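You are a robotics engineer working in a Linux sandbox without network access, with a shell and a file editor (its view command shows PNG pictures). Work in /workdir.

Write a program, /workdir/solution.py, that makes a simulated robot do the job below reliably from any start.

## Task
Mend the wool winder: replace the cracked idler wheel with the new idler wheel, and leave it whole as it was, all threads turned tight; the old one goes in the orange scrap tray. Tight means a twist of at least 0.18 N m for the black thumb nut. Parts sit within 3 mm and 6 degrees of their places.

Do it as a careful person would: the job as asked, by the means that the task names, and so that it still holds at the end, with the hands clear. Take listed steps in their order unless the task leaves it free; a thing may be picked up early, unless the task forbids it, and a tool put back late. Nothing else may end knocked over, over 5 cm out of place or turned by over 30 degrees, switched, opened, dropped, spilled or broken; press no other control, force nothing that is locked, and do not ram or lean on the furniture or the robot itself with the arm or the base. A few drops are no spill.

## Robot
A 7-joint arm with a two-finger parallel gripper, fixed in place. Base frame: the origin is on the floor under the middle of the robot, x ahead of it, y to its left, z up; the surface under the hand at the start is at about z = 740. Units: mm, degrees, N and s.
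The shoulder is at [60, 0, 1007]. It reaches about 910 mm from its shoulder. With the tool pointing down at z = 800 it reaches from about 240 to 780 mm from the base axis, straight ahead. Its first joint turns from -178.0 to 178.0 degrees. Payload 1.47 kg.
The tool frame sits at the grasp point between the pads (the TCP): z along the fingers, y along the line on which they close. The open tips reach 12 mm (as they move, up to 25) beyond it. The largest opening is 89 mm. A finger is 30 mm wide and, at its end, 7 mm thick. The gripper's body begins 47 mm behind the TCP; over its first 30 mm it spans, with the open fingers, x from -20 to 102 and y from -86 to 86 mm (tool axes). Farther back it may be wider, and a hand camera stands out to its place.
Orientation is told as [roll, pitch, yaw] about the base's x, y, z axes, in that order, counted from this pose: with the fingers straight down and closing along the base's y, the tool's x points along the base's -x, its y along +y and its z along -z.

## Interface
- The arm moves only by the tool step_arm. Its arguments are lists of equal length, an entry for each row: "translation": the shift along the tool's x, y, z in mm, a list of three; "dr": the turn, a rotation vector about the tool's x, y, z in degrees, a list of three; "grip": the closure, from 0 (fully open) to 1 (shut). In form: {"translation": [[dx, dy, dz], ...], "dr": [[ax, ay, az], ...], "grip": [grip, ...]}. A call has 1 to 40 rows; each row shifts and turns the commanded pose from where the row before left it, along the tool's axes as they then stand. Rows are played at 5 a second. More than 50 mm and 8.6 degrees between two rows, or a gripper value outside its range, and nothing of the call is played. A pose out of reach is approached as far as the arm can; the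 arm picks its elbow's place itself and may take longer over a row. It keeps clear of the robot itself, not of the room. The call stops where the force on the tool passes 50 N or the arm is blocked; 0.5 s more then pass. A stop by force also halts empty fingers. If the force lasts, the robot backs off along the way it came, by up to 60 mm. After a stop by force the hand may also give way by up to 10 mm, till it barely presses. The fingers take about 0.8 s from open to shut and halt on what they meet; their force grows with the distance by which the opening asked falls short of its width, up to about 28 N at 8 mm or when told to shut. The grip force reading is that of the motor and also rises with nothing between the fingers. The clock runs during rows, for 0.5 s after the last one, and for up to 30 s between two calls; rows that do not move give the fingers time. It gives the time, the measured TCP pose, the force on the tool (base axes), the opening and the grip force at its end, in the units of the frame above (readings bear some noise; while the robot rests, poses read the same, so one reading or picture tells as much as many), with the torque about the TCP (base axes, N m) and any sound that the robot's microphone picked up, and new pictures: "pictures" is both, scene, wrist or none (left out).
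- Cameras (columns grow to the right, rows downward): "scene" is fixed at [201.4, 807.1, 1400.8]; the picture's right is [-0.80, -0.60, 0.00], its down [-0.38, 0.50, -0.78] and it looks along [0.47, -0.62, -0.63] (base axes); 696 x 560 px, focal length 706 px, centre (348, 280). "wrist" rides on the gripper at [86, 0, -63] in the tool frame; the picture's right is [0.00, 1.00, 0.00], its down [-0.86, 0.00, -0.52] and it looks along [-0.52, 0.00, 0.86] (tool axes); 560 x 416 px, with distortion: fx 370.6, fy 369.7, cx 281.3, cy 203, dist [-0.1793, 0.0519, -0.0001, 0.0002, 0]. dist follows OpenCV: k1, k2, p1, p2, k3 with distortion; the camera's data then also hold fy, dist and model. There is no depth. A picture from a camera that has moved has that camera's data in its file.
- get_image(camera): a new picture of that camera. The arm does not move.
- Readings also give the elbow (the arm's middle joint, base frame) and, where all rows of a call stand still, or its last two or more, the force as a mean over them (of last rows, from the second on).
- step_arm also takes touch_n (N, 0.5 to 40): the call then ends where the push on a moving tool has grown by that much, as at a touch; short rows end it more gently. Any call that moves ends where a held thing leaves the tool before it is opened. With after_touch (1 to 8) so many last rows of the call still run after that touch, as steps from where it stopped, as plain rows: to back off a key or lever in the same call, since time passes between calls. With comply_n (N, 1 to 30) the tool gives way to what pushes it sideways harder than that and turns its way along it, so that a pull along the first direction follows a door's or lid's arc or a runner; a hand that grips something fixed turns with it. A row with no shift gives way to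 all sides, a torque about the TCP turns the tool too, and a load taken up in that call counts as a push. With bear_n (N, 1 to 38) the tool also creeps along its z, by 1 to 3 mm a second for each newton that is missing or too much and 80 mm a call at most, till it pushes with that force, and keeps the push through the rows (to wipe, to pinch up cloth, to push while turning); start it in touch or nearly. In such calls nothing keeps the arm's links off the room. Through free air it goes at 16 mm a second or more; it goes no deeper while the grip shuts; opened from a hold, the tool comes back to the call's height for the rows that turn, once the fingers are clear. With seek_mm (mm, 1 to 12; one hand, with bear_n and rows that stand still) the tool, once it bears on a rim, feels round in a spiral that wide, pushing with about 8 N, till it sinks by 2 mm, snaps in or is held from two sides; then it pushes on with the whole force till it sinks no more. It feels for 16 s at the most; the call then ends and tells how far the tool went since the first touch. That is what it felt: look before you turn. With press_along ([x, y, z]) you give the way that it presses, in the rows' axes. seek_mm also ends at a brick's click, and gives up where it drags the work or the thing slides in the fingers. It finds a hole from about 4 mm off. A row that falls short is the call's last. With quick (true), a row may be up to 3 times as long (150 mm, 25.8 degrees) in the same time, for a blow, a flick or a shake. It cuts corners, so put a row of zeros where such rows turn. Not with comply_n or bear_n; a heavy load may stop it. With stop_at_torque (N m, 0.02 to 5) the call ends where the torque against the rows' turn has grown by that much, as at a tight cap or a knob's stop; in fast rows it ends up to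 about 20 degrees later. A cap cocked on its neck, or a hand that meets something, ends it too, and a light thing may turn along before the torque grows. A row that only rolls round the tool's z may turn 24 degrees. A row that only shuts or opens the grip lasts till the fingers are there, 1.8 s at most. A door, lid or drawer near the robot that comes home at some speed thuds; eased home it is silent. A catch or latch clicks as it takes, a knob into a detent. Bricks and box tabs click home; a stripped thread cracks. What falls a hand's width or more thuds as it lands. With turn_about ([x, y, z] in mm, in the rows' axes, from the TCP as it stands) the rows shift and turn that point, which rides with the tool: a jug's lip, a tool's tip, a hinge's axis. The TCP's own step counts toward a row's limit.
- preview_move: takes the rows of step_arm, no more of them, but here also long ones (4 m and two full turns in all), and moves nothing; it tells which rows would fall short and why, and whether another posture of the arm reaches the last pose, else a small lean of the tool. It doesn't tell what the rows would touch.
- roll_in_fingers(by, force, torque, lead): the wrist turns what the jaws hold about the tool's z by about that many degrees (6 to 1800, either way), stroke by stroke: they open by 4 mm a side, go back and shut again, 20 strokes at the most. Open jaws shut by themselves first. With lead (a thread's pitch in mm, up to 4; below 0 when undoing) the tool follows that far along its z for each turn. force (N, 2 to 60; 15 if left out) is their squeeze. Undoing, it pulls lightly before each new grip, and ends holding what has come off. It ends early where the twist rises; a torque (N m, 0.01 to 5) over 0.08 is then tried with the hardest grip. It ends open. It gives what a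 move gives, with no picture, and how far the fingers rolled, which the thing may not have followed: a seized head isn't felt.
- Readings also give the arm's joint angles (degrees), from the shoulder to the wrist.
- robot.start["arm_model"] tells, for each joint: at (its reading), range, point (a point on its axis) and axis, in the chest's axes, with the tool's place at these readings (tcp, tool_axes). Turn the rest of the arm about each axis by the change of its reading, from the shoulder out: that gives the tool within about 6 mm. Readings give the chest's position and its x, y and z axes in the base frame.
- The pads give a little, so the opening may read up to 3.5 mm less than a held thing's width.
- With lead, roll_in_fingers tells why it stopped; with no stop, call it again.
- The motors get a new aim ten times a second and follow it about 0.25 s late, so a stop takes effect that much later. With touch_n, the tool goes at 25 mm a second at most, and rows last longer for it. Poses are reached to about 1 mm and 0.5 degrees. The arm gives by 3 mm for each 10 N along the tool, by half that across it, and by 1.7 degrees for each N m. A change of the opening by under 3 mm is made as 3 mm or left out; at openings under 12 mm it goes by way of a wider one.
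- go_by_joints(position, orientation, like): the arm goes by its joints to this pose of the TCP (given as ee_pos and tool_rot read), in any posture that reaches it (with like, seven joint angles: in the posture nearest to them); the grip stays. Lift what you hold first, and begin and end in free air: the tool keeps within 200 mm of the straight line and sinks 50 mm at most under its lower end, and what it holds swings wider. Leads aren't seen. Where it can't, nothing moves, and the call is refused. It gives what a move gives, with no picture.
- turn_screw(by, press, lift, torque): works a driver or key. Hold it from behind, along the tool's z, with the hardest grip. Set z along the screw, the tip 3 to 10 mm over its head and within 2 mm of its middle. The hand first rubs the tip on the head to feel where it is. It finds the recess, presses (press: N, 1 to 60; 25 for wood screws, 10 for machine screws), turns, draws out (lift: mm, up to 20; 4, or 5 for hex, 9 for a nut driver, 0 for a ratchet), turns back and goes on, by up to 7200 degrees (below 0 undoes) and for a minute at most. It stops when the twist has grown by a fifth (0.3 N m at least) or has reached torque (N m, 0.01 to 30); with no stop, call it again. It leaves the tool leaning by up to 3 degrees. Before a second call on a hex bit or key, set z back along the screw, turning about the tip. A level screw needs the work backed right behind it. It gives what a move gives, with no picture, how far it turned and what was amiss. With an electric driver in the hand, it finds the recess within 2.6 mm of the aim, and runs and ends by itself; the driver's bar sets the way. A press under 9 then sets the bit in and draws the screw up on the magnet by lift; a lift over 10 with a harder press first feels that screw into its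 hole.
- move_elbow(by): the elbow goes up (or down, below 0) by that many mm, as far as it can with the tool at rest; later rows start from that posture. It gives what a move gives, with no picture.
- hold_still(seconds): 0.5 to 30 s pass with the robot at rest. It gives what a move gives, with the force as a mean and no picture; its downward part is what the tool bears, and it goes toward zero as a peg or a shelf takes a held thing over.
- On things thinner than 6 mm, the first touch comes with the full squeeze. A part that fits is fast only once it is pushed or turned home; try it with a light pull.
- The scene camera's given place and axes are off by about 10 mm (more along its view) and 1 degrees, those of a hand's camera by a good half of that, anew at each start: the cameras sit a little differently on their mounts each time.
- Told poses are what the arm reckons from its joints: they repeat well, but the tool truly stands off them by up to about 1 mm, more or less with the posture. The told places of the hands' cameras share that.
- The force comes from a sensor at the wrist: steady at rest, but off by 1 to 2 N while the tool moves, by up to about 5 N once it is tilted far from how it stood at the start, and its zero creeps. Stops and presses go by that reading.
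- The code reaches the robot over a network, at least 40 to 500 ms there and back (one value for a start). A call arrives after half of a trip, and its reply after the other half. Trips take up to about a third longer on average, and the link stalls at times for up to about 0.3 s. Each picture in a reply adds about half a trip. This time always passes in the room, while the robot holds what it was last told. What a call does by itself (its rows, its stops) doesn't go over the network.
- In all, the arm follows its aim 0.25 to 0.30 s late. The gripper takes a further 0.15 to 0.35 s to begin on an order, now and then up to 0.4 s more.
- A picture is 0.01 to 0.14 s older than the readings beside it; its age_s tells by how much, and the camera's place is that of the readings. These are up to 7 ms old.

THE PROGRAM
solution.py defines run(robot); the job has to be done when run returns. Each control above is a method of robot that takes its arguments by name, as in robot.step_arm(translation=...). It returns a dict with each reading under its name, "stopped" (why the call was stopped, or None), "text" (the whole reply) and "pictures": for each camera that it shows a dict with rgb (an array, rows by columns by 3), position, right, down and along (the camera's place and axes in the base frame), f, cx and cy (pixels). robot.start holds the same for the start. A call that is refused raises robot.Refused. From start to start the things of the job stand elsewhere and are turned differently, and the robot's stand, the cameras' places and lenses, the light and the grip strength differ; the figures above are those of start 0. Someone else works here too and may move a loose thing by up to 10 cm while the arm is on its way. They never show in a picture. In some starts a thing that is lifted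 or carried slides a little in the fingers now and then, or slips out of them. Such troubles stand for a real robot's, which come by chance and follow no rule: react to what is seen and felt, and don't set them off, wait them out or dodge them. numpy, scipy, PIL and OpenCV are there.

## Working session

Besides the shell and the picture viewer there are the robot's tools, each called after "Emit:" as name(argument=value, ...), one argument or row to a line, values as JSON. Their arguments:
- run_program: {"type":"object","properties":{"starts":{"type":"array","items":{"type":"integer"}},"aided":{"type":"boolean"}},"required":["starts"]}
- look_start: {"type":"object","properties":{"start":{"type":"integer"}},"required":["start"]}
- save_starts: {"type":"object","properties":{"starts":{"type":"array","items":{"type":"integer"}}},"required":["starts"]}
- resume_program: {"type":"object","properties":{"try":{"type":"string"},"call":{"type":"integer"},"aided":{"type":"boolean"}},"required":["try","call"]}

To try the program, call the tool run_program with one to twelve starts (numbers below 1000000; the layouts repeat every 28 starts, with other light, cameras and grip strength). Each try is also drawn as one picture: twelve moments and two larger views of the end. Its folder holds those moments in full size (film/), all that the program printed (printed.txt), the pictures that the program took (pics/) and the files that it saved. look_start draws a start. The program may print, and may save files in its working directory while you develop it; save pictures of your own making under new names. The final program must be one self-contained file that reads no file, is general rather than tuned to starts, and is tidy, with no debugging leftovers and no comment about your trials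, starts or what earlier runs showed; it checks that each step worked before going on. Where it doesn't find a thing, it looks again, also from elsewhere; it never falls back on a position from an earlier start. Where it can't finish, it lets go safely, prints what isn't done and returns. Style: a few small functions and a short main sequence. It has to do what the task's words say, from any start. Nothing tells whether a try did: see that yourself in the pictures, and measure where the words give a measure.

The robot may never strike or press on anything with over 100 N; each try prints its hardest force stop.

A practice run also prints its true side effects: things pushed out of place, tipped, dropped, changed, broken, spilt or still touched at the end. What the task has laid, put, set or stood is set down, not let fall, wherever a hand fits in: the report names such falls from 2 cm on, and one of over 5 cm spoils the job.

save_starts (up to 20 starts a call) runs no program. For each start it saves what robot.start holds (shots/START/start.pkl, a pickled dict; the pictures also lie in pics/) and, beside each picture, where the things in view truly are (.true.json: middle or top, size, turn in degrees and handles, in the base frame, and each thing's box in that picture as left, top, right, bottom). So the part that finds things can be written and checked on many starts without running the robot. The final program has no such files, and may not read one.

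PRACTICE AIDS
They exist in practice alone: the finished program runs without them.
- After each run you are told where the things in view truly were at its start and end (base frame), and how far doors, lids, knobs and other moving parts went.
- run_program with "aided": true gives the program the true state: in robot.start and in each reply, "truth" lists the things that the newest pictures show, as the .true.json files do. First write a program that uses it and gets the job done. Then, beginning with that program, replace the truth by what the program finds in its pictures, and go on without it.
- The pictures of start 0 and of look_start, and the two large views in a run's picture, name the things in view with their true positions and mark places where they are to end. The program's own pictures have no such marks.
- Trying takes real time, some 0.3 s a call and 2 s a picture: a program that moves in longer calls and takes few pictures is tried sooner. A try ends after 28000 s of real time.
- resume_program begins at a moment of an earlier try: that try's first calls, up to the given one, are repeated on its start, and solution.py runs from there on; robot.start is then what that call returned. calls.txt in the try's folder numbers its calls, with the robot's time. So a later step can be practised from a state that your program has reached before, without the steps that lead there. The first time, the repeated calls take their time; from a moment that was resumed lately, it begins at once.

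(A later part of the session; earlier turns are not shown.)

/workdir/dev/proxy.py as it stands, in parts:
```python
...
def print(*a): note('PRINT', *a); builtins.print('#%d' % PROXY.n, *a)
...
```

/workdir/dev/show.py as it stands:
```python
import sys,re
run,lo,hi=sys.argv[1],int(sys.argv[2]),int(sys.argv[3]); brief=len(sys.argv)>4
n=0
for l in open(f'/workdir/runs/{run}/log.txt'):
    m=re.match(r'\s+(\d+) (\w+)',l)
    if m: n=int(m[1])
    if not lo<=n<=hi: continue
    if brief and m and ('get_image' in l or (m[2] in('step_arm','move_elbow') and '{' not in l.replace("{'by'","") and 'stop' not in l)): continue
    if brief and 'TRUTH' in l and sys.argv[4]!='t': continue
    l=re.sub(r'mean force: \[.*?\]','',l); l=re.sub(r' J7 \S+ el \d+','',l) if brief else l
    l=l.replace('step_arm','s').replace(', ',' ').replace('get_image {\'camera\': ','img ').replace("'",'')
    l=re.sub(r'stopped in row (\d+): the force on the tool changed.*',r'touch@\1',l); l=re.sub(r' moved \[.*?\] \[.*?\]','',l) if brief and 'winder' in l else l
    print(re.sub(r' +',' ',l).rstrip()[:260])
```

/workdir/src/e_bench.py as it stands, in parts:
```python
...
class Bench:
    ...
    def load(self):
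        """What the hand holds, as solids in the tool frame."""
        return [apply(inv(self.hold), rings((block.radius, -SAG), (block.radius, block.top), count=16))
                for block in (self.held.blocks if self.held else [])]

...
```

```bash
cd /workdir && python3 - <<'E'
import pickle,glob,re
for d in sorted(glob.glob('runs/014_*'))+sorted(glob.glob('runs/012_*')):
    log=pickle.load(open(d+'/log.pkl','rb'))
    print(d)
    for n,(name,kw,r) in enumerate(log):
        if name=='roll_in_fingers' and kw['by']>0:
            t=[l for l in r['text'].split('\n') if not l.startswith(('chest','joint','elbow','truth','t:','ee_pos','tool_rot','ft_','opening','gripper_force'))]
            if r['stopped'] or 'stop' in r['text']: print('  ',n,r['ee_pos'][2],r['opening'],r['stopped'],'|',' ; '.join(t)[:260])
E
```

```text
runs/014_start46
   171 813.9 40.6 the twist at the wrist rose to the torque asked for | mean force: [-0.4, -0.16, -0.18] ; fingers rolled: 1.0 ; strokes: 2 ; stopped: the twist at the wrist rose to the torque asked for
   221 814.0 40.6 the twist at the wrist rose to the torque asked for | mean force: [-0.38, 0.15, -0.04] ; fingers rolled: 1.0 ; strokes: 2 ; stopped: the twist at the wrist rose to the torque asked for
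   269 814.8 40.6 the twist at the wrist rose to the torque asked for | mean force: [-0.07, 0.12, -0.05] ; fingers rolled: 674.0 ; strokes: 7 ; stopped: the twist at the wrist rose to the torque asked for
runs/014_start47
runs/014_start52
   177 814.5 40.7 the twist at the wrist rose to the torque asked for | mean force: [0.11, -0.59, -0.06] ; fingers rolled: 1.0 ; strokes: 2 ; stopped: the twist at the wrist rose to the torque asked for
runs/014_start53
   176 815.7 40.8 the twist at the wrist rose to the torque asked for | mean force: [0.26, 0.09, 0.49] ; fingers rolled: 1.0 ; strokes: 2 ; stopped: the twist at the wrist rose to the torque asked for
   222 815.2 41.3 the twist at the wrist rose to the torque asked for | mean force: [0.3, -0.13, 0.4] ; fingers rolled: 1.0 ; strokes: 2 ; stopped: the twist at the wrist rose to the torque asked for
runs/014_start54
   175 812.1 42.0 the twist at the wrist rose to the torque asked for | mean force: [0.02, -0.66, -0.31] ; fingers rolled: 676.0 ; strokes: 6 ; stopped: the twist at the wrist rose to the torque asked for
runs/014_start55
   175 813.7 40.8 the twist at the wrist rose to the torque asked for | mean force: [-0.01, 0.85, 0.12] ; fingers rolled: 1.0 ; strokes: 2 ; stopped: the twist at the wrist rose to the torque asked for
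runs/014_start56
runs/014_start57
   186 817.8 40.7 the twist at the wrist rose to the torque asked for | mean force: [-0.31, 0.16, -0.36] ; fingers rolled: 672.0 ; strokes: 6 ; stopped: the twist at the wrist rose to the torque asked for
runs/014_start58
   176 817.6 41.0 the twist at the wrist rose to the torque asked for | mean force: [-0.59, 0.35, 0.22] ; fingers rolled: 1.0 ; strokes: 2 ; stopped: the twist at the wrist rose to the torque asked for
runs/014_start59
   161 813.0 40.6 the twist at the wrist rose to the torque asked for | mean force: [0.09, 0.33, -0.08] ; fingers rolled: 1.0 ; strokes: 2 ; stopped: the twist at the wrist rose to the torque asked for
runs/014_start60
   178 814.5 40.3 the twist at the wrist rose to the torque asked for | mean force: [-0.07, 0.32, 0.62] ; fingers rolled: 1.0 ; strokes: 2 ; stopped: the twist at the wrist rose to the torque asked for
runs/014_start61
   178 814.1 40.8 the twist at the wrist rose to the torque asked for | mean force: [0.09, 0.21, 0.66] ; fingers rolled: 1.0 ; strokes: 2 ; stopped: the twist at the wrist rose to the torque asked for
   229 812.9 40.8 the twist at the wrist rose to the torque asked for | mean force: [0.01, 0.33, 0.74] ; fingers rolled: 1.0 ; strokes: 2 ; stopped: the twist at the wrist rose to the torque asked for
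runs/012_start40
   173 814.6 40.8 the twist at the wrist rose to the torque asked for | mean force: [0.01, 0.03, -0.39] ; fingers rolled: 1.0 ; strokes: 2 ; stopped: the twist at the wrist rose to the torque asked for
runs/012_start41
   173 812.2 40.9 the twist at the wrist rose to the torque asked for | mean force: [-0.24, -0.04, 0.01] ; fingers rolled: 1.0 ; strokes: 2 ; stopped: the twist at the wrist rose to the torque asked for
runs/012_start42
   186 815.8 40.7 the twist at the wrist rose to the torque asked for | mean force: [-0.12, -0.14, -0.45] ; fingers rolled: 674.0 ; strokes: 7 ; stopped: the twist at the wrist rose to the torque asked for
runs/012_start43
   177 817.9 40.7 the twist at the wrist rose to the torque asked for | mean force: [0.02, -0.3, 0.28] ; fingers rolled: 1.0 ; strokes: 2 ; stopped: the twist at the wrist rose to the torque asked for
runs/012_start44
   190 813.3 40.9 the twist at the wrist rose to the torque asked for | mean force: [-0.31, 0.29, -0.01] ; fingers rolled: 1.0 ; strokes: 2 ; stopped: the twist at the wrist rose to the torque asked for
runs/012_start45
   199 815.2 40.7 the twist at the wrist rose to the torque asked for | mean force: [0.08, -0.19, 0.4] ; fingers rolled: 1.0 ; strokes: 2 ; stopped: the twist at the wrist rose to the torque asked for
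runs/012_start46
runs/012_start47
runs/012_start48
   178 812.8 40.8 the twist at the wrist rose to the torque asked for | mean force: [-0.43, -0.25, -0.16] ; fingers rolled: 10.0 ; strokes: 2 ; stopped: the twist at the wrist rose to the torque asked for
runs/012_start49
   178 814.0 40.8 the twist at the wrist rose to the torque asked for | mean force: [0.85, 0.21, -0.89] ; fingers rolled: 20.0 ; strokes: 2 ; stopped: the twist at the wrist rose to the torque asked for
runs/012_start50
   181 816.6 40.7 the twist at the wrist rose to the torque asked for | mean force: [0.44, -0.43, -0.25] ; fingers rolled: 1.0 ; strokes: 2 ; stopped: the twist at the wrist rose to the torque asked for
runs/012_start51
   180 813.0 42.0 the twist at the wrist rose to the torque asked for | mean force: [-0.34, -0.1, 0.48] ; fingers rolled: 1.0 ; strokes: 2 ; stopped: the twist at the wrist rose to the torque asked for
```

```bash
cd /workdir && python3 - <<'E'
import pickle,glob,re
for d in ['runs/014_start53','runs/014_start61','runs/014_start46','runs/014_start52']:
    log=pickle.load(open(d+'/log.pkl','rb'))
    print(d); last={}
    for n,(name,kw,r) in enumerate(log):
        for t in r.get('truth',[]) or []:
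            if isinstance(t,dict) and t['name'] in('wool winder base','black thumb nut'):
                k=(tuple(round(x) for x in t['centre']),round(t['yaw']))
                if last.get(t['name'])!=k: print('  ',n,t['name'],t['centre'],t['yaw'],t.get('tilt')); last[t['name']]=k
print([t for t in log[0][2]['truth']][:12])
E
cat runs/014_start53/printed.txt; sed -n 170,195p runs/014_start53/calls.txt | cut -c1-200
```

```text
runs/014_start53
   0 wool winder base [646.0, 263.0, 791.0] -106.0 0
   0 black thumb nut [646.0, 263.0, 793.0] -106.0 0
   44 black thumb nut [646.0, 263.0, 795.0] -105.0 0
   45 black thumb nut [646.0, 263.0, 797.0] -104.0 0
   46 black thumb nut [645.0, 263.0, 804.0] -104.0 1
   47 black thumb nut [645.0, 262.0, 804.0] -104.0 1
   49 black thumb nut [646.0, 263.0, 819.0] -104.0 1
   50 black thumb nut [554.0, 367.0, 771.0] -90.0 1
   51 black thumb nut [554.0, 367.0, 747.0] -90.0 1
   52 black thumb nut [554.0, 367.0, 746.0] -90.0 0
   163 black thumb nut [555.0, 367.0, 747.0] -90.0 0
   165 black thumb nut [555.0, 367.0, 762.0] -90.0 0
   166 black thumb nut [659.0, 306.0, 846.0] -105.0 0
   168 black thumb nut [646.0, 263.0, 825.0] -105.0 0
   169 black thumb nut [646.0, 263.0, 799.0] -105.0 0
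   173 black thumb nut [646.0, 263.0, 797.0] -106.0 0
   174 black thumb nut [646.0, 263.0, 795.0] -107.0 0
   175 black thumb nut [646.0, 263.0, 793.0] -106.0 0
   176 wool winder base [645.0, 263.0, 791.0] -106.0 0
   176 black thumb nut [645.0, 263.0, 793.0] -85.0 0
   179 black thumb nut [645.0, 263.0, 793.0] -86.0 0
   181 black thumb nut [645.0, 263.0, 793.0] -87.0 0
   183 black thumb nut [645.0, 263.0, 793.0] -88.0 0
   185 black thumb nut [645.0, 263.0, 793.0] -89.0 0
   187 black thumb nut [645.0, 263.0, 793.0] -90.0 0
   206 black thumb nut [645.0, 263.0, 795.0] -90.0 0
   207 black thumb nut [645.0, 263.0, 797.0] -91.0 0
   208 black thumb nut [646.0, 263.0, 804.0] -92.0 0
   211 black thumb nut [645.0, 262.0, 819.0] -92.0 0
   212 black thumb nut [657.0, 306.0, 846.0] -92.0 1
   214 black thumb nut [645.0, 263.0, 824.0] -92.0 1
   215 black thumb nut [645.0, 263.0, 799.0] -92.0 0
   219 black thumb nut [645.0, 263.0, 797.0] -94.0 0
   220 black thumb nut [645.0, 263.0, 795.0] -95.0 0
   221 black thumb nut [645.0, 263.0, 793.0] -96.0 0
   222 black thumb nut [645.0, 263.0, 793.0] -105.0 0
runs/014_start61
   0 wool winder base [679.0, 292.0, 791.0] -97.0 0
   0 black thumb nut [679.0, 292.0, 793.0] -97.0 0
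   44 black thumb nut [679.0, 292.0, 795.0] -96.0 0
   45 black thumb nut [679.0, 292.0, 797.0] -97.0 0
   46 black thumb nut [679.0, 292.0, 804.0] -96.0 1
   49 black thumb nut [679.0, 292.0, 818.0] -96.0 1
   50 black thumb nut [562.0, 231.0, 769.0] -120.0 1
   51 black thumb nut [563.0, 231.0, 747.0] -120.0 1
   52 black thumb nut [563.0, 231.0, 746.0] -120.0 0
   132 black thumb nut [511.0, 242.0, 746.0] -120.0 0
   165 black thumb nut [510.0, 242.0, 747.0] -120.0 0
   167 black thumb nut [510.0, 242.0, 761.0] -120.0 0
   168 black thumb nut [684.0, 337.0, 846.0] -63.0 0
   170 black thumb nut [678.0, 292.0, 824.0] -63.0 0
   171 black thumb nut [679.0, 292.0, 799.0] -63.0 0
   175 black thumb nut [679.0, 292.0, 797.0] -61.0 0
   176 black thumb nut [679.0, 292.0, 795.0] -61.0 0
   177 black thumb nut [679.0, 292.0, 793.0] -60.0 0
   178 wool winder base [679.0, 292.0, 791.0] -96.0 0
   178 black thumb nut [679.0, 292.0, 793.0] -83.0 0
   209 black thumb nut [679.0, 292.0, 793.0] -75.0 0
   210 black thumb nut [679.0, 292.0, 795.0] -74.0 0
   211 black thumb nut [679.0, 292.0, 797.0] -73.0 0
   212 black thumb nut [679.0, 292.0, 799.0] -72.0 0
   213 black thumb nut [679.0, 292.0, 804.0] 88.0 3
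   216 black thumb nut [679.0, 292.0, 817.0] 88.0 3
   217 black thumb nut [682.0, 323.0, 839.0] 9.0 2
   218 black thumb nut [684.0, 337.0, 843.0] -24.0 2
   220 black thumb nut [678.0, 293.0, 821.0] -24.0 2
   221 black thumb nut [679.0, 292.0, 799.0] -24.0 0
   222 black thumb nut [679.0, 292.0, 799.0] -25.0 0
   226 black thumb nut [679.0, 292.0, 797.0] -25.0 0
   227 black thumb nut [679.0, 292.0, 795.0] -26.0 0
   228 black thumb nut [679.0, 292.0, 793.0] -26.0 0
   229 black thumb nut [679.0, 292.0, 793.0] -32.0 0
runs/014_start46
   0 wool winder base [440.0, -492.0, 791.0] 59.0 0
   0 black thumb nut [440.0, -492.0, 793.0] 59.0 0
   45 black thumb nut [440.0, -492.0, 795.0] 59.0 0
   46 black thumb nut [440.0, -492.0, 797.0] 59.0 0
   47 black thumb nut [440.0, -492.0, 804.0] 59.0 0
   50 black thumb nut [440.0, -492.0, 819.0] 59.0 0
   51 black thumb nut [288.0, -532.0, 771.0] 46.0 1
   52 black thumb nut [288.0, -532.0, 747.0] 45.0 1
   53 black thumb nut [288.0, -532.0, 746.0] 45.0 0
   123 wool winder base [441.0, -489.0, 791.0] 59.0 0
   157 black thumb nut [288.0, -532.0, 747.0] 45.0 0
   159 black thumb nut [288.0, -532.0, 761.0] 45.0 0
   160 black thumb nut [418.0, -528.0, 845.0] 59.0 1
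   161 black thumb nut [418.0, -527.0, 845.0] 59.0 1
   162 black thumb nut [441.0, -489.0, 823.0] 59.0 1
   163 black thumb nut [441.0, -489.0, 804.0] 59.0 1
   164 black thumb nut [441.0, -489.0, 799.0] 59.0 0
   168 black thumb nut [441.0, -489.0, 797.0] 58.0 0
   169 black thumb nut [441.0, -489.0, 795.0] 58.0 0
   170 black thumb nut [441.0, -489.0, 793.0] 58.0 0
   171 black thumb nut [441.0, -489.0, 793.0] 42.0 0
   200 black thumb nut [441.0, -489.0, 795.0] 21.0 0
   201 black thumb nut [441.0, -489.0, 797.0] 22.0 0
   202 black thumb nut [441.0, -489.0, 799.0] 23.0 0
   203 black thumb nut [440.0, -489.0, 805.0] -87.0 2
   206 black thumb nut [440.0, -489.0, 821.0] -87.0 2
   207 black thumb nut [433.0, -501.0, 836.0] -170.0 2
   208 black thumb nut [425.0, -515.0, 842.0] 100.0 1
   209 black thumb nut [418.0, -526.0, 848.0] 23.0 2
   212 black thumb nut [442.0, -489.0, 825.0] 23.0 2
   213 black thumb nut [441.0, -489.0, 804.0] 23.0 2
   214 black thumb nut [441.0, -489.0, 799.0] 23.0 0
   218 black thumb nut [441.0, -489.0, 797.0] 22.0 0
   219 black thumb nut [441.0, -489.0, 795.0] 22.0 0
   220 black thumb nut [441.0, -489.0, 793.0] 23.0 0
   221 black thumb nut [441.0, -489.0, 793.0] 3.0 0
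   250 black thumb nut [441.0, -489.0, 795.0] 2.0 0
   251 black thumb nut [441.0, -489.0, 797.0] 1.0 0
   252 black thumb nut [441.0, -489.0, 799.0] -2.0 0
   253 black thumb nut [441.0, -489.0, 805.0] -112.0 2
   256 black thumb nut [441.0, -489.0, 820.0] -112.0 2
   257 black thumb nut [434.0, -502.0, 835.0] 165.0 2
   258 black thumb nut [426.0, -516.0, 842.0] 76.0 1
   259 black thumb nut [418.0, -527.0, 847.0] -2.0 1
   262 black thumb nut [441.0, -489.0, 825.0] -2.0 1
   263 wool winder base [440.0, -489.0, 791.0] 59.0 0
   263 black thumb nut [440.0, -489.0, 799.0] -2.0 0
   267 black thumb nut [440.0, -489.0, 797.0] -4.0 0
   268 black thumb nut [440.0, -489.0, 795.0] -7.0 0
   269 black thumb nut [440.0, -489.0, 793.0] -13.0 0
runs/014_start52
   0 wool winder base [643.0, 194.0, 791.0] -69.0 0
   0 black thumb nut [643.0, 194.0, 793.0] -69.0 0
   45 black thumb nut [643.0, 194.0, 795.0] -68.0 0
   46 black thumb nut [643.0, 194.0, 797.0] -68.0 0
   47 black thumb nut [643.0, 194.0, 804.0] -68.0 0
   50 black thumb nut [643.0, 195.0, 819.0] -68.0 0
   51 black thumb nut [509.0, 223.0, 770.0] -60.0 1
   52 black thumb nut [509.0, 224.0, 747.0] -60.0 1
   53 black thumb nut [509.0, 224.0, 746.0] -60.0 0
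   164 black thumb nut [509.0, 224.0, 747.0] -60.0 0
   166 black thumb nut [509.0, 223.0, 761.0] -60.0 0
   167 black thumb nut [627.0, 236.0, 846.0] -69.0 0
   169 black thumb nut [643.0, 194.0, 824.0] -69.0 0
   170 black thumb nut [643.0, 194.0, 799.0] -69.0 0
   174 black thumb nut [643.0, 194.0, 797.0] -69.0 0
   175 black thumb nut [643.0, 194.0, 795.0] -70.0 0
   176 black thumb nut [643.0, 194.0, 793.0] -69.0 0
   177 black thumb nut [643.0, 194.0, 793.0] -75.0 0
   180 black thumb nut [643.0, 194.0, 793.0] -76.0 0
[{'name': 'wool winder base', 'centre': [643.0, 194.0, 791.0], 'size': [260.0, 112.0, 103.0], 'yaw': -69.0, 'tilt': 0, 'foot_top_z': [740.0, 843.0]}, {'name': 'crank wheel', 'centre': [616.0, 264.0, 784.0], 'size': [96.0, 95.0, 42.0], 'yaw': -69.0, 'tilt': 0, 'foot_top_z': [763.0, 805.0]}, {'name': 'cone spindle', 'centre': [660.0, 149.0, 795.0], 'size': [44.0, 44.0, 64.0], 'yaw': -69.0, 'tilt': 0, 'foot_top_z': [763.0, 827.0]}, {'name': 'new idler wheel', 'centre': [603.0, 469.0, 751.0], 'size': [52.0, 51.0, 14.0], 'yaw': -69.0, 'tilt': 0, 'foot_top_z': [744.0, 758.0]}, {'name': 'wheel guard', 'centre': [643.0, 194.0, 782.0], 'size': [58.0, 58.0, 8.0], 'yaw': -69.0, 'tilt': 0, 'foot_top_z': [778.0, 786.0]}, {'name': 'blue winding cone', 'centre': [660.0, 149.0, 850.0], 'size': [84.0, 80.0, 89.0], 'yaw': -69.0, 'tilt': 0, 'foot_top_z': [806.0, 895.0]}, {'name': 'black thumb nut', 'centre': [643.0, 194.0, 793.0], 'size': [28.0, 27.0, 13.0], 'yaw': -69.0, 'tilt': 0, 'foot_top_z': [786.0, 799.0]}, {'name': 'cracked idler wheel', 'centre': [643.0, 194.0, 770.0], 'size': [52.0, 51.0, 14.0], 'yaw': -69.0, 'tilt': 0, 'foot_top_z': [763.0, 777.0]}, {'name': 'orange scrap tray inside', 'top': [642.0, -56.0, 744.0], 'size': [120.0, 100.0], 'yaw': -99.0}, {'name':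 'white spares dish', 'centre': [603.0, 469.0, 744.0], 'size': [110.0, 110.0, 8.0], 'yaw': -69.0, 'tilt': 0, 'foot_top_z': [740.0, 748.0]}]
#192 black thumb nut: it holds only 0.04 N m
#266 real 1669.369064092636 cpu 23.100611754
170 526.0 s step_arm
171 527.1 s step_arm
172 528.2 s step_arm
173 572.0 s roll_in_fingers
174 622.9 s roll_in_fingers
175 674.5 s roll_in_fingers
176 687.5 s roll_in_fingers
177 689.0 s step_arm
178 690.0 s step_arm
179 691.9 s step_arm
180 693.0 s step_arm
181 694.1 s step_arm
182 695.2 s step_arm
183 696.3 s step_arm
184 697.4 s step_arm
185 698.5 s step_arm
186 699.5 s step_arm
187 700.6 s step_arm
188 701.7 s step_arm
189 703.8 s step_arm
190 704.9 s step_arm
191 706.2 s step_arm
192 707.7 s step_arm
193 708.8 s step_arm
194 711.9 s step_arm
195 713.2 s step_arm
```

```bash
cd /workdir && cat > tmp/exp_nut.py <<'E'
import numpy as np, re
def run(robot):
    def nut(r):
        d={t['name']:t for t in r['truth'] if isinstance(t,dict)}
        n=d.get('black thumb nut',{}); w=d.get('wool winder base',{})
        return n.get('yaw'), w.get('yaw')
    def step(turn, grip, rows=2, **k):
        return robot.step_arm(translation=[[0,0,0]]*rows, dr=[[0,0,turn]]+[[0,0,0]]*(rows-1), grip=[grip]*rows, **k)
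    def show(tag, r):
        print(tag, nut(r), 'yaw', r['tool_rot'][2], 'Tz', r['ft_torque'][2], 'o', r['opening'], 'gf', r['gripper_force'], 'z', r['ee_pos'][2], (r['stopped'] or '')[:40], re.findall(r'fingers rolled: (\S+)|strokes: (\d+)', r['text']) or '', 'CRACK' if 'sound' in r['text'] else '')
    show('start', robot.start)
    r=robot.roll_in_fingers(by=720, lead=1, force=25, torque=0.25); show('same', r)
    step(0,1,1); r=step(0,1); show('shut', r)
    out=[]
    for i in range(24):
        r=step(1.5,1); out.append((nut(r)[0], r['ft_torque'][2]))
    print(out); show('turned', r)
    step(0,.54,1); r=step(0,.54); show('open', r)
    step(0,1,1); r=step(0,1); show('shut', r)
    out=[]
    for i in range(24):
        r=step(-1.5,1); out.append((nut(r)[0], r['ft_torque'][2]))
    print(out)
    step(0,.54,1); r=step(0,.54); show('open', r)
    for force,torque in ((25,.25),(25,.25),(25,.25),(25,.25),(60,.25),(60,.25),(60,.3),(60,.3),(10,.25),(10,.25)):
        r=robot.roll_in_fingers(by=720, lead=1, force=force, torque=torque); show(f'tight {force} {torque}', r)
        r=robot.roll_in_fingers(by=30, force=force, torque=torque); show(f'   again', r)
        r=robot.roll_in_fingers(by=-47, force=60); show('   loosen', r)
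E
cp tmp/exp_nut.py solution.py
```

```text
(no output)
```

Emit:
resume_program(
  try="014_start53",
  call=175,
  aided=true,
)

```text
start 53: the program ran to its end; ended at 1157 s after 87 calls; force stops 0; side effects: none; picture: runs/015_start53/film.png
truly, at the start (base frame, mm): wool winder base middle [646.0, 263.0, 791.0], turned -106.0 degrees; crank wheel middle [666.0, 335.0, 784.0], turned -106.0 degrees; cone spindle middle [633.0, 216.0, 795.0], turned -106.0 degrees; new idler wheel middle [561.0, 517.0, 751.0], turned -96.0 degrees; wheel guard middle [646.0, 263.0, 782.0], turned -106.0 degrees; blue winding cone middle [633.0, 216.0, 850.0], turned -106.0 degrees; black thumb nut middle [646.0, 263.0, 793.0], turned -106.0 degrees; cracked idler wheel middle [646.0, 263.0, 770.0], turned -106.0 degrees; orange scrap tray inside top [624.0, -5.0, 744.0], turned -100.0 degrees; orange scrap tray middle [624.0, -5.0, 755.0], turned -100.0 degrees
truly, at the end (base frame, mm): wool winder base middle [645.0, 263.0, 791.0], turned -106.0 degrees; crank wheel middle [666.0, 335.0, 784.0], turned -106.0 degrees; cone spindle middle [632.0, 216.0, 795.0], turned -106.0 degrees; new idler wheel middle [645.0, 263.0, 770.0], turned -67.0 degrees; wheel guard middle [646.0, 263.0, 782.0], turned -103.0 degrees; blue winding cone middle [511.0, 277.0, 784.0], turned -87.0 degrees; black thumb nut middle [645.0, 263.0, 793.0], turned -119.0 degrees; cracked idler wheel middle [623.0, -5.0, 751.0], turned 170.0 degrees; orange scrap tray inside top [624.0, -5.0, 744.0], turned -100.0 degrees; winder leaflet middle [869.0, 190.0, 873.0], turned -89.0 degrees; white spares dish middle [561.0, 517.0, 744.0], turned -96.0 degrees;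 orange scrap tray middle [624.0, -5.0, 755.0], turned -100.0 degrees
s slip,  [('-1.0', ''), ('', '2')] 
tight 60 0.25 (-121.0, -106.0) yaw -157.6 Tz -0.01 o 40.8 gf 0.0 z 815.7 the twist at the wrist rose to the torqu [('0.0', ''), ('', '2')] 
   again (-121.0, -106.0) yaw -158.6 Tz -0.01 o 40.8 gf 0.0 z 815.7 the twist at the wrist rose to the torqu [('1.0', ''), ('', '2')] 
   loosen (-120.0, -106.0) yaw -157.7 Tz -0.01 o 40.8 gf 0.0 z 815.6 it turns too hard, or the strokes slip,  [('-1.0', ''), ('', '2')] 
tight 60 0.25 (-121.0, -106.0) yaw -157.9 Tz -0.01 o 40.8 gf 0.0 z 815.6 the twist at the wrist rose to the torqu [('0.0', ''), ('', '2')] 
   again (-122.0, -106.0) yaw -157.7 Tz -0.01 o 40.8 gf 0.0 z 815.5 the twist at the wrist rose to the torqu [('0.0', ''), ('', '2')] 
   loosen (-119.0, -106.0) yaw -156.7 Tz -0.01 o 40.8 gf 0.0 z 815.5 it turns too hard, or the strokes slip,  [('-1.0', ''), ('', '2')] 
tight 60 0.3 (-122.0, -106.0) yaw -157.8 Tz -0.01 o 40.8 gf 0.1 z 815.4 the twist at the wrist rose to the torqu [('1.0', ''), ('', '2')] 
   again (-122.0, -106.0) yaw -158.3 Tz 0.0 o 40.8 gf 0.1 z 815.3 the twist at the wrist rose to the torqu [('0.0', ''), ('', '2')] 
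   loosen (-120.0, -106.0) yaw -157.4 Tz 0.0 o 40.8 gf 0.1 z 815.3 it turns too hard, or the strokes slip,  [('-1.0', ''), ('', '2')] 
tight 60 0.3 (-122.0, -106.0) yaw -158.1 Tz -0.01 o 40.8 gf 0.1 z 815.2 the twist at the wrist rose to the torqu [('0.0', ''), ('', '2')] 
   again (-122.0, -106.0) yaw -158.5 Tz -0.01 o 40.8 gf 0.1 z 815.2 the twist at the wrist rose to the torqu [('0.0', ''), ('', '2')] 
   loosen (-120.0, -106.0) yaw -158.0 Tz -0.01 o 40.8 gf 0.1 z 815.0 it turns too hard, or the strokes slip,  [('-1.0', ''), ('', '2')] 
tight 10 0.25 (-122.0, -106.0) yaw -157.8 Tz -0.02 o 40.8 gf 0.0 z 814.9 the twist at the wrist rose to the torqu [('0.0', ''), ('', '2')] 
   again (-122.0, -106.0) yaw -158.9 Tz -0.01 o 40.8 gf 0.0 z 814.9 the twist at the wrist rose to the torqu [('1.0', ''), ('', '2')] 
   loosen (-118.0, -106.0) yaw -154.6 Tz -0.01 o 40.8 gf 0.1 z 814.9 it turns too hard, or the strokes slip,  [('-1.0', ''), ('', '2')] 
tight 10 0.25 (-120.0, -106.0) yaw -155.5 Tz -0.01 o 40.8 gf 0.1 z 814.9 the twist at the wrist rose to the torqu [('0.0', ''), ('', '2')] 
   again (-122.0, -106.0) yaw -157.1 Tz 0.0 o 40.8 gf 0.2 z 814.8 the twist at the wrist rose to the torqu [('1.0', ''), ('', '2')] 
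   loosen (-119.0, -106.0) yaw -156.5 Tz -0.01 o 40.8 gf 0.0 z 814.8 it turns too hard, or the strokes slip,  [('-1.0', ''), ('', '2')]
```

```bash
cd /workdir && head -24 runs/015_start53/printed.txt | cut -c1-600
```

```text
start (-106.0, -106.0) yaw 73.9 Tz 0.0 o 40.8 gf 0.1 z 815.3  [('720.0', ''), ('', '5')] 
same (-112.0, -106.0) yaw 68.6 Tz -0.01 o 40.8 gf 0.0 z 815.4 the twist at the wrist rose to the torqu [('1.0', ''), ('', '2')] 
shut (-112.0, -106.0) yaw 68.6 Tz -0.01 o 26.7 gf 28.1 z 815.4   
[(-112.0, 0.32), (-113.0, 0.33), (-114.0, 0.4), (-115.0, 0.43), (-116.0, 0.35), (-117.0, 0.45), (-118.0, 0.49), (-119.0, 0.51), (-120.0, 0.5), (-120.0, 0.41), (-120.0, 0.38), (-120.0, 0.37), (-120.0, 0.39), (-120.0, 0.36), (-120.0, 0.35), (-120.0, 0.34), (-120.0, 0.35), (-120.0, 0.31), (-120.0, 0.28), (-120.0, 0.27), (-120.0, 0.22), (-120.0, 0.23), (-121.0, 0.2), (-121.0, 0.15)]
turned (-121.0, -106.0) yaw 33.2 Tz 0.15 o 27.5 gf 28.4 z 815.1   
open (-121.0, -106.0) yaw 32.7 Tz -0.01 o 40.8 gf 0.0 z 815.1   
shut (-121.0, -106.0) yaw 32.7 Tz -0.01 o 27.5 gf 27.3 z 815.1   
[(-120.0, -0.41), (-120.0, -0.37), (-120.0, -0.32), (-120.0, -0.3), (-120.0, -0.35), (-120.0, -0.32), (-120.0, -0.29), (-120.0, -0.19), (-120.0, -0.22), (-120.0, -0.2), (-120.0, -0.22), (-120.0, -0.2), (-120.0, -0.15), (-120.0, -0.15), (-120.0, -0.1), (-120.0, -0.08), (-120.0, -0.16), (-120.0, -0.28), (-120.0, -0.33), (-120.0, -0.41), (-119.0, -0.45), (-117.0, -0.43), (-116.0, -0.34), (-114.0, -0.31)]
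open (-114.0, -106.0) yaw 68.8 Tz 0.0 o 40.8 gf 0.0 z 814.9   
tight 25 0.25 (-115.0, -106.0) yaw 66.3 Tz 0.0 o 40.8 gf 0.1 z 815.1 the twist at the wrist rose to the torqu [('1.0', ''), ('', '2')] 
   again (-117.0, -106.0) yaw 64.4 Tz 0.0 o 40.8 gf 0.1 z 815.1 the twist at the wrist rose to the torqu [('1.0', ''), ('', '2')] 
   loosen (-114.0, -106.0) yaw 64.5 Tz 0.0 o 40.8 gf 0.1 z 815.0 it turns too hard, or the strokes slip,  [('-1.0', ''), ('', '2')] 
tight 25 0.25 (-118.0, -106.0) yaw 63.2 Tz 0.0 o 40.8 gf 0.1 z 815.0 the twist at the wrist rose to the torqu [('0.0', ''), ('', '2')] 
   again (-119.0, -106.0) yaw 61.5 Tz 0.0 o 40.8 gf 0.1 z 815.0 the twist at the wrist rose to the torqu [('1.0', ''), ('', '2')] 
   loosen (-117.0, -106.0) yaw 61.9 Tz 0.0 o 40.8 gf 0.0 z 814.9 it turns too hard, or the strokes slip,  [('-1.0', ''), ('', '2')] 
tight 25 0.25 (-120.0, -106.0) yaw 61.4 Tz 0.0 o 40.8 gf 0.1 z 814.9 the twist at the wrist rose to the torqu [('1.0', ''), ('', '2')] 
   again (-121.0, -106.0) yaw 59.8 Tz -0.01 o 40.8 gf 0.0 z 814.9 the twist at the wrist rose to the torqu [('1.0', ''), ('', '2')] 
   loosen (-118.0, -106.0) yaw 60.6 Tz -0.01 o 40.8 gf 0.0 z 814.8 it turns too hard, or the strokes slip,  [('-1.0', ''), ('', '2')] 
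tight 25 0.25 (-120.0, -106.0) yaw -156.6 Tz -0.01 o 40.8 gf 0.1 z 815.5 the twist at the wrist rose to the torqu [('34.0', ''), ('', '4')] 
   again (-121.0, -106.0) yaw -157.6 Tz 0.0 o 40.8 gf 0.0 z 815.5 the twist at the wrist rose to the torqu [('0.0', ''), ('', '2')] 
   loosen (-116.0, -106.0) yaw -158.0 Tz -0.01 o 40.5 gf 0.0 z 815.6 it turns too hard, or the strokes slip,  [('-1.0', ''), ('', '2')] 
tight 60 0.25 (-121.0, -106.0) yaw -157.6 Tz -0.01 o 40.8 gf 0.0 z 815.7 the twist at the wrist rose to the torqu [('0.0', ''), ('', '2')] 
   again (-121.0, -106.0) yaw -158.6 Tz -0.01 o 40.8 gf 0.0 z 815.7 the twist at the wrist rose to the torqu [('1.0', ''), ('', '2')] 
   loosen (-120.0, -106.0) yaw -157.7 Tz -0.01 o 40.8 gf 0.0 z 815.6 it turns too hard, or the strokes slip,  [('-1.0', ''), ('', '2')] 
```

```bash
cd /workdir && python3 - <<'E'
import pickle,glob,re,numpy as np
for d in sorted(glob.glob('runs/012_*')+glob.glob('runs/014_*')):
    log=pickle.load(open(d+'/log.pkl','rb'))
    gf=[r['gripper_force'] for _,k,r in log if 'opening' in r and 25<r['opening']<29 and k.get('grip',[0])[-1]==1]
    # presses: tcp z minus expected
    pr=[]
    for n,(name,kw,r) in enumerate(log):
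        if kw.get('touch_n')==5 and abs(r['opening']-16)<2:
            z=r['ee_pos'][2]-25.2; top=min((777,786,799,895),key=lambda t:abs(t-z))
            pr.append((top,round(z-top,1),round(r['ft_force'][2],1),round(float(np.hypot(*r['ft_force'][:2])),1)))
    print(d[5:],'grip',np.median(gf).round(1) if gf else None,pr[:4])
E
python3 dev/show.py 014_start47 108 135 b | cut -c1-250
```

```text
012_start40 grip 28.0 []
012_start41 grip 27.8 []
012_start42 grip 28.0 []
012_start43 grip 27.9 []
012_start44 grip 28.0 []
012_start45 grip 27.9 []
012_start46 grip 27.9 []
012_start47 grip 28.0 []
012_start48 grip 27.8 []
012_start49 grip 28.0 []
012_start50 grip 28.0 []
012_start51 grip 27.9 []
014_start46 grip 27.9 [(777, 1.4, 1.2, 1.1), (786, 1.9, 1.0, 0.6), (799, 1.8, 0.5, 0.4), (895, 1.6, 0.5, 0.2)]
014_start47 grip 28.2 [(777, 2.9, 0.8, 0.9), (777, 2.9, 0.6, 0.9), (777, 2.8, 0.7, 0.6), (777, 2.9, 1.1, 1.0)]
014_start52 grip 27.7 [(777, 0.3, 0.9, 0.9), (786, 0.7, 0.7, 0.7), (799, 0.7, 0.6, 0.9), (895, 0.2, 0.6, 0.5)]
014_start53 grip 27.8 [(777, 0.3, 0.6, 0.4), (786, 0.5, 1.0, 0.4), (799, 0.7, 1.1, 0.2), (895, -0.1, 1.2, 0.6)]
014_start54 grip 27.8 [(777, 0.2, 1.2, 0.9), (786, 0.5, 0.6, 0.5), (799, 0.7, 0.4, 1.1), (895, -0.1, -0.2, 0.6)]
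014_start55 grip 28.0 [(777, 0.1, 0.8, 0.6), (786, 0.7, 1.1, 0.4), (799, 0.5, 1.0, 0.9), (895, 0.1, 0.8, 0.9)]
014_start56 grip 27.9 [(777, 1.8, -0.4, 0.5), (777, 1.7, 0.2, 0.7), (777, 2.0, 0.2, 0.7), (777, 1.7, 0.3, 0.8)]
014_start57 grip 28.0 [(777, -0.9, 0.8, 0.6), (786, -0.3, 0.7, 0.5), (799, -0.5, 0.5, 0.9), (895, -0.9, -0.1, 0.6)]
014_start58 grip 28.0 [(777, 0.4, 1.3, 1.3), (786, 0.9, 1.2, 0.8), (799, 1.0, 0.5, 1.0), (895, 0.4, 0.4, 1.0)]
014_start59 grip 28.0 [(777, 0.3, 0.7, 0.5), (786, 0.6, 0.7, 0.4), (799, 0.9, 1.2, 0.2), (895, 0.2, 1.0, 0.2)]
014_start60 grip 27.9 [(777, 0.1, 1.4, 0.7), (786, 0.6, 1.3, 0.4), (799, 0.7, 1.6, 0.7), (895, 0.3, 1.2, 0.0)]
014_start61 grip 27.8 [(777, -0.7, 1.1, 0.2), (786, -0.6, 0.9, 0.2), (799, -0.5, 1.8, 0.5), (895, -0.9, 1.2, 0.0)]
 113 s 24 {touch_n: 2.5} t 469.1 p [301.4 580.5 769.9] r [0.1 40.0 -149.8] F [-1.0 -0.4 1.0] Tz 0.0 o 52.0 touch@21
 fit new idler wheel 1 0.97 [304.7 581.6 740. ] moved [ 0.6 -0.3 0. ] [0. 0. 0.] err [ 0.7 1.6 -0. ] z 0.0 tilt 0.0/0
 fit new idler wheel 1 0.00 [574.7 329.2 763. ] moved [-0. -0. 0.] [ 0. 0. -0.] err [ 270.7 -250.8 -0. ] z 23.0 tilt 0.0/0
 SPOT new idler wheel True like 0.87 err [ 0.7 1.6 -0. ] z 0.0 tilt 0.0/0
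 122 s 4 {touch_n: 8} t 482.3 p [304.5 581.8 787.0] r [0.0 -0.2 -135.1] F [-0.5 0.0 0.2] Tz 0.0 o 70.0
 fit new idler wheel 1 0.96 [304.2 581.7 740. ] moved [-0.5 0. 0. ] [0. 0. 0.] err [ 0.2 1.7 -0. ] z 0.0 tilt 0.0/0
 124 s 7 {touch_n: 5} t 484.6 p [304.9 581.9 765.2] r [0.0 -0.2 -135.1] F [-0.1 -0.4 0.2] Tz 0.01 o 70.0
 fit wool winder 1 0.92 [574.7 329.1 740. ] err [ 1.7 1.1 -0.1] z 0.0 tilt 0.0/0
 SPOT wool winder True like 0.66 err [ 1.7 1.1 -0.1] z 0.0 tilt 0.0/0
 131 s 5 {touch_n: 8} t 498.7 p [574.6 329.5 842.7] r [0.0 -0.1 120.2] F [-0.2 -0.3 0.0] Tz 0.0 o 50.8
 132 s 40 {touch_n: 4} t 505.1 p [575.5 329.4 804.2] r [0.0 -0.1 120.2] F [0.0 -0.5 0.4] Tz 0.0 o 50.8 touch@29
 133 s 3 {bear_n: 7 seek_mm: 3} t 510.8 p [574.4 327.2 788.7] r [-0.3 -0.4 120.1] F [-0.1 -0.3 0.8] Tz 0.01 o 50.8 ;the tool went since the first touch: [-1.0 -2.1 -15.5];stopped in row 3: it sank and bears again or is held from two sides; the comman
```

```bash
cd /workdir && python3 - <<'E'
import pickle,glob,re,numpy as np
for d in sorted(glob.glob('runs/014_*')):
    log=pickle.load(open(d+'/log.pkl','rb'))
    t0={t['name']:t for t in log[0][2]['truth'] if isinstance(t,dict)}
    out=[]
    for n,(name,kw,r) in enumerate(log):
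        if kw.get('touch_n')==2.5 and abs(r['tool_rot'][0])+abs(r['tool_rot'][1])<3:
            # previous grip pose
            out.append((round(r['opening']),r['ee_pos'][2]))
    pr=[round(r['ee_pos'][2]-25.2-777,1) for name,kw,r in log if kw.get('touch_n')==5 and abs(r['opening']-16)<2][:1]
    ins=[r['ee_pos'][2] for name,kw,r in log if 'seek_mm' in kw and abs(r['opening']-51)<2]
    r=[r for name,kw,r in log if kw.get('touch_n')==5 and abs(r['opening']-16)<2][0]
    print(d[5:],t0['wool winder base']['foot_top_z'],log[0][2]['chest position'],pr,out,ins,r['ee_pos'],r['tool_rot'],r['joint angles'])
E
python3 dev/show.py 014_start47 134 160 | cut -c1-250
```

```text
014_start46 [740.0, 843.0] [0.1, 0.1, 1006.9] [1.4] [(36, 801.7), (26, 767.5), (58, 763.1), (51, 769.3)] [] [440.6, -491.5, 803.6] [0.2, 0.0, 58.7] [-45.6, 40.1, -8.5, 87.8, 6.7, 52.8, 65.1]
014_start47 [740.0, 843.0] [0.1, -0.2, 1006.9] [2.9] [(36, 801.9), (27, 767.9), (58, 764.0), (51, 770.1)] [788.7, 787.9, 787.9, 788.3, 787.8, 787.9, 788.4] [574.7, 329.0, 805.1] [-0.2, 0.0, 120.2] [42.2, 38.0, -11.9, 91.7, 9.4, 51.1, 86.7]
014_start52 [740.0, 843.0] [-0.1, 0.0, 1006.9] [0.3] [(36, 801.7), (26, 767.7), (58, 762.1), (51, 769.4)] [788.2] [644.4, 193.2, 802.5] [-0.2, 0.0, -69.0] [2.3, 40.7, 20.3, 89.5, -16.5, 53.0, -83.0]
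014_start53 [740.0, 843.0] [0.1, 0.1, 1006.7] [0.3] [(33, 831.7), (27, 767.7), (58, 762.5), (51, 769.0)] [788.7] [646.0, 261.9, 802.5] [0.0, -0.1, -105.6] [11.2, 45.4, 17.8, 80.6, -15.2, 56.4, -41.9]
014_start54 [740.0, 843.0] [0.2, -0.0, 1006.9] [0.2] [(36, 802.3), (27, 767.5), (58, 762.1), (51, 769.4)] [] [668.9, 278.9, 802.4] [0.0, 0.0, -73.4] [12.3, 51.9, 19.4, 69.6, -17.4, 61.2, -73.5]
014_start55 [740.0, 843.0] [-0.1, 0.1, 1007.2] [0.1] [(36, 801.8), (26, 768.1), (58, 762.2), (51, 768.6)] [] [656.5, 324.7, 802.3] [0.0, -0.1, -95.0] [22.2, 53.2, 10.6, 65.3, -9.6, 62.3, -51.9]
014_start56 [740.0, 843.0] [-0.1, -0.1, 1007.1] [1.8] [(36, 802.0), (26, 771.2), (58, 762.9), (51, 769.9)] [787.8, 788.6, 788.3, 788.2, 788.8, 787.9] [678.3, 312.1, 804.0] [-0.1, 0.0, -96.1] [18.5, 57.5, 15.4, 58.1, -14.1, 66.0, -51.1]
014_start57 [740.0, 843.0] [-0.0, 0.1, 1007.0] [-0.9] [(36, 801.8), (26, 765.8), (58, 761.8), (51, 770.1)] [788.0] [651.3, 230.1, 801.3] [-0.1, 0.0, -91.5] [5.9, 44.5, 20.8, 83.2, -17.5, 55.6, -57.4]
014_start58 [740.0, 843.0] [-0.0, -0.1, 1007.0] [0.4] [(36, 801.7), (26, 765.5), (58, 762.1), (51, 775.0)] [790.7] [676.4, 342.5, 802.6] [0.0, -0.1, -91.2] [24.1, 61.7, 10.8, 49.9, -10.3, 69.2, -55.8]
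014_start59 [740.0, 843.0] [-0.0, -0.0, 1006.9] [0.3] [(36, 801.7), (27, 768.3), (58, 762.1), (51, 769.2)] [788.4] [628.9, -5.2, 802.5] [-0.2, 0.0, -74.7] [-17.6, 32.1, 19.4, 103.3, -14.0, 47.0, -96.7]
014_start60 [740.0, 843.0] [-0.1, -0.0, 1006.8] [0.1] [(36, 802.0), (26, 768.1), (58, 762.4), (51, 768.3)] [788.6] [689.9, 312.4, 802.3] [0.0, -0.2, -71.5] [20.3, 61.1, 12.9, 51.3, -12.4, 68.7, -77.3]
014_start61 [740.0, 843.0] [-0.2, -0.0, 1007.1] [-0.7] [(35, 801.5), (26, 769.1), (58, 762.9), (51, 769.4)] [787.9] [678.2, 291.2, 801.5] [-0.1, 0.2, -96.6] [14.7, 55.3, 18.1, 63.2, -16.3, 63.7, -50.8]
 134 s 1 t 512.2 p [574.3 327.2 788.7] r [-0.3 -0.4 120.1] F [-0.4 -0.4 0.1] Tz 0.02 o 66.0 J7 85.8 el 1201
 135 s 2 t 513.3 p [574.4 327.2 788.7] r [-0.3 -0.4 120.1] F [-0.3 -0.4 0.2] Tz 0.02 o 66.0 J7 85.8 el 1201
 136 s 3 t 514.5 p [574.4 327.5 810.2] r [-0.3 -0.4 120.1] F [-0.1 -0.4 0.1] Tz 0.01 o 66.0 J7 86.2 el 1209
 137 s 5 t 516.2 p [597.4 290.0 865.7] r [-0.2 0.0 120.1] F [-0.1 -0.3 0.1] Tz 0.0 o 66.0 J7 83.0 el 1224
 138 img wrist}
 fit wool winder 1 0.72 [574.6 329. 740. ] moved [-0. 0.1 0. ] [0. 0. 0.1] err [1.6 1. 0.1] z 0.0 tilt 0.0/0
 SPOT wool winder True like 0.71 err [1.6 1. 0.1] z 0.0 tilt 0.0/0
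 139 s 1 t 518.1 p [597.3 290.2 865.4] r [-0.2 0.0 120.1] F [-0.3 -0.6 0.0] Tz 0.0 o 16.0 J7 83.0 el 1224
 140 s 2 t 519.1 p [597.3 290.2 865.4] r [-0.2 0.0 120.1] F [-0.3 -0.4 0.0] Tz 0.01 o 16.0 J7 83.0 el 1224
 141 s 5 {touch_n: 8} t 523.0 p [574.0 328.8 820.0] r [-0.2 0.0 120.2] F [-0.3 -0.3 0.1] Tz 0.01 o 16.0 J7 86.9 el 1212
 142 s 19 {touch_n: 5} t 526.5 p [574.7 329.0 805.1] r [-0.2 0.0 120.2] F [-0.5 -0.7 0.8] Tz 0.02 o 16.0 J7 86.7 el 1206 touch@14
 143 s 10 {bear_n: 15} t 529.1 p [575.3 329.3 805.0] r [-0.2 0.1 120.1] F [-7.6 -4.9 16.1] Tz -0.02 o 17.2 J7 86.9 el 1205
 144 s 10 {bear_n: 30} t 531.8 p [575.7 329.6 805.0] r [-0.1 0.1 120.1] F [-12.9 -7.8 29.6] Tz -0.03 o 17.2 J7 86.9 el 1204
 145 s 3 t 532.8 p [574.7 329.1 816.0] r [0.1 0.0 120.1] F [-0.3 -0.5 -0.2] Tz 0.0 o 14.5 J7 87.0 el 1209 stopped in row 2: the held thing left the tool; the commanded pose is now the measured one
PRINT new idler wheel: stopped in row 2: the held thing left the tool; the commanded pose is now the measured one
 146 s 1 t 534.0 p [574.9 329.2 816.2] r [0.1 0.0 120.1] F [-0.1 -0.3 0.1] Tz 0.0 o 28.4 J7 87.0 el 1209
 147 s 2 t 535.1 p [574.9 329.2 816.3] r [0.1 0.0 120.1] F [-0.2 -0.4 0.2] Tz 0.0 o 28.4 J7 87.0 el 1209
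 148 s 13 t 538.3 p [574.6 329.3 871.0] r [0.1 0.0 120.1] F [-0.3 -0.4 -0.2] Tz 0.0 o 28.4 J7 87.8 el 1225
 149 s 3 t 539.6 p [597.5 289.8 865.3] r [0.1 0.0 120.1] F [-0.2 -0.5 -0.1] Tz 0.0 o 28.4 J7 83.2 el 1223
 150 img wrist}
 fit wool winder 1 0.72 [574.8 329.1 740. ] moved [-0. -0.1 0. ] [ 0. 0. -0.] err [1.8 1.1 0. ] z 0.0 tilt 0.0/0
 SPOT wool winder True like 0.66 err [1.8 1.1 0. ] z 0.0 tilt 0.0/0
 151 s 1 t 541.3 p [597.3 290.0 865.4] r [0.1 0.0 120.1] F [-0.2 -0.4 0.0] Tz 0.0 o 69.2 J7 83.2 el 1223
 152 s 2 t 542.3 p [597.3 290.0 865.4] r [0.1 0.0 120.1] F [-0.2 -0.4 0.1] Tz 0.0 o 69.2 J7 83.2 el 1223
 153 s 5 {touch_n: 8} t 546.0 p [574.7 329.0 809.5] r [0.1 0.0 120.1] F [-0.1 -0.4 0.1] Tz 0.0 o 69.2 J7 87.0 el 1207
 154 img wrist}
 fit new idler wheel 1 0.77 [574.5 328.5 763. ] moved [-0.4 0.5 0. ] [0. 0. 0.] err [1.5 0.5 0. ] z 0.0 tilt 0.0/0
 155 s 7 {touch_n: 5} t 548.3 p [575.2 329.3 787.8] r [0.1 0.0 120.1] F [-0.1 -0.5 0.1] Tz 0.0 o 69.2 J7 86.7 el 1199
 156 s 1 t 550.3 p [574.7 329.2 788.1] r [0.2 0.0 120.1] F [-0.3 -0.6 0.0] Tz 0.01 o 50.8 J7 86.7 el 1199
 157 s 2 t 551.4 p [574.7 329.2 788.1] r [0.2 0.0 120.1] F [-0.4 -0.4 0.2] Tz 0.01 o 50.8 J7 86.7 el 1199
 TRUTH moved new idler wheel [574.0 328.0 770.0] -> [574.0 328.0 821.0] tilt 0
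 158 s 12 t 554.4 p [575.0 328.8 838.5] r [0.2 0.0 120.1] F [-0.5 -0.1 -0.3] Tz 0.01 o 50.8 J7 87.4 el 1216
 TRUTH moved new idler wheel [574.0 328.0 821.0] -> [597.0 290.0 848.0] tilt 0
 159 s 4 t 555.9 p [597.2 290.0 865.6] r [-0.1 -0.2 120.0] F [-0.4 -0.3 -0.3] Tz 0.0 o 50.8 J7 83.2 el 1224
 160 img wrist}
 fit wool winder 1 0.94 [575. 329.4 740. ] moved [ 0.2 -0.4 0. ] [ 0. 0. -0.2] err [ 2. 1.4 -0.1] z 0.0 tilt 0.0/0
 SPOT wool winder True like 0.67 err [ 2. 1.4 -0.1] z 0.0 tilt 0.0/0
 TRUTH moved new idler wheel [597.0 290.0 848.0] -> [575.0 329.0 826.0] tilt 0
```

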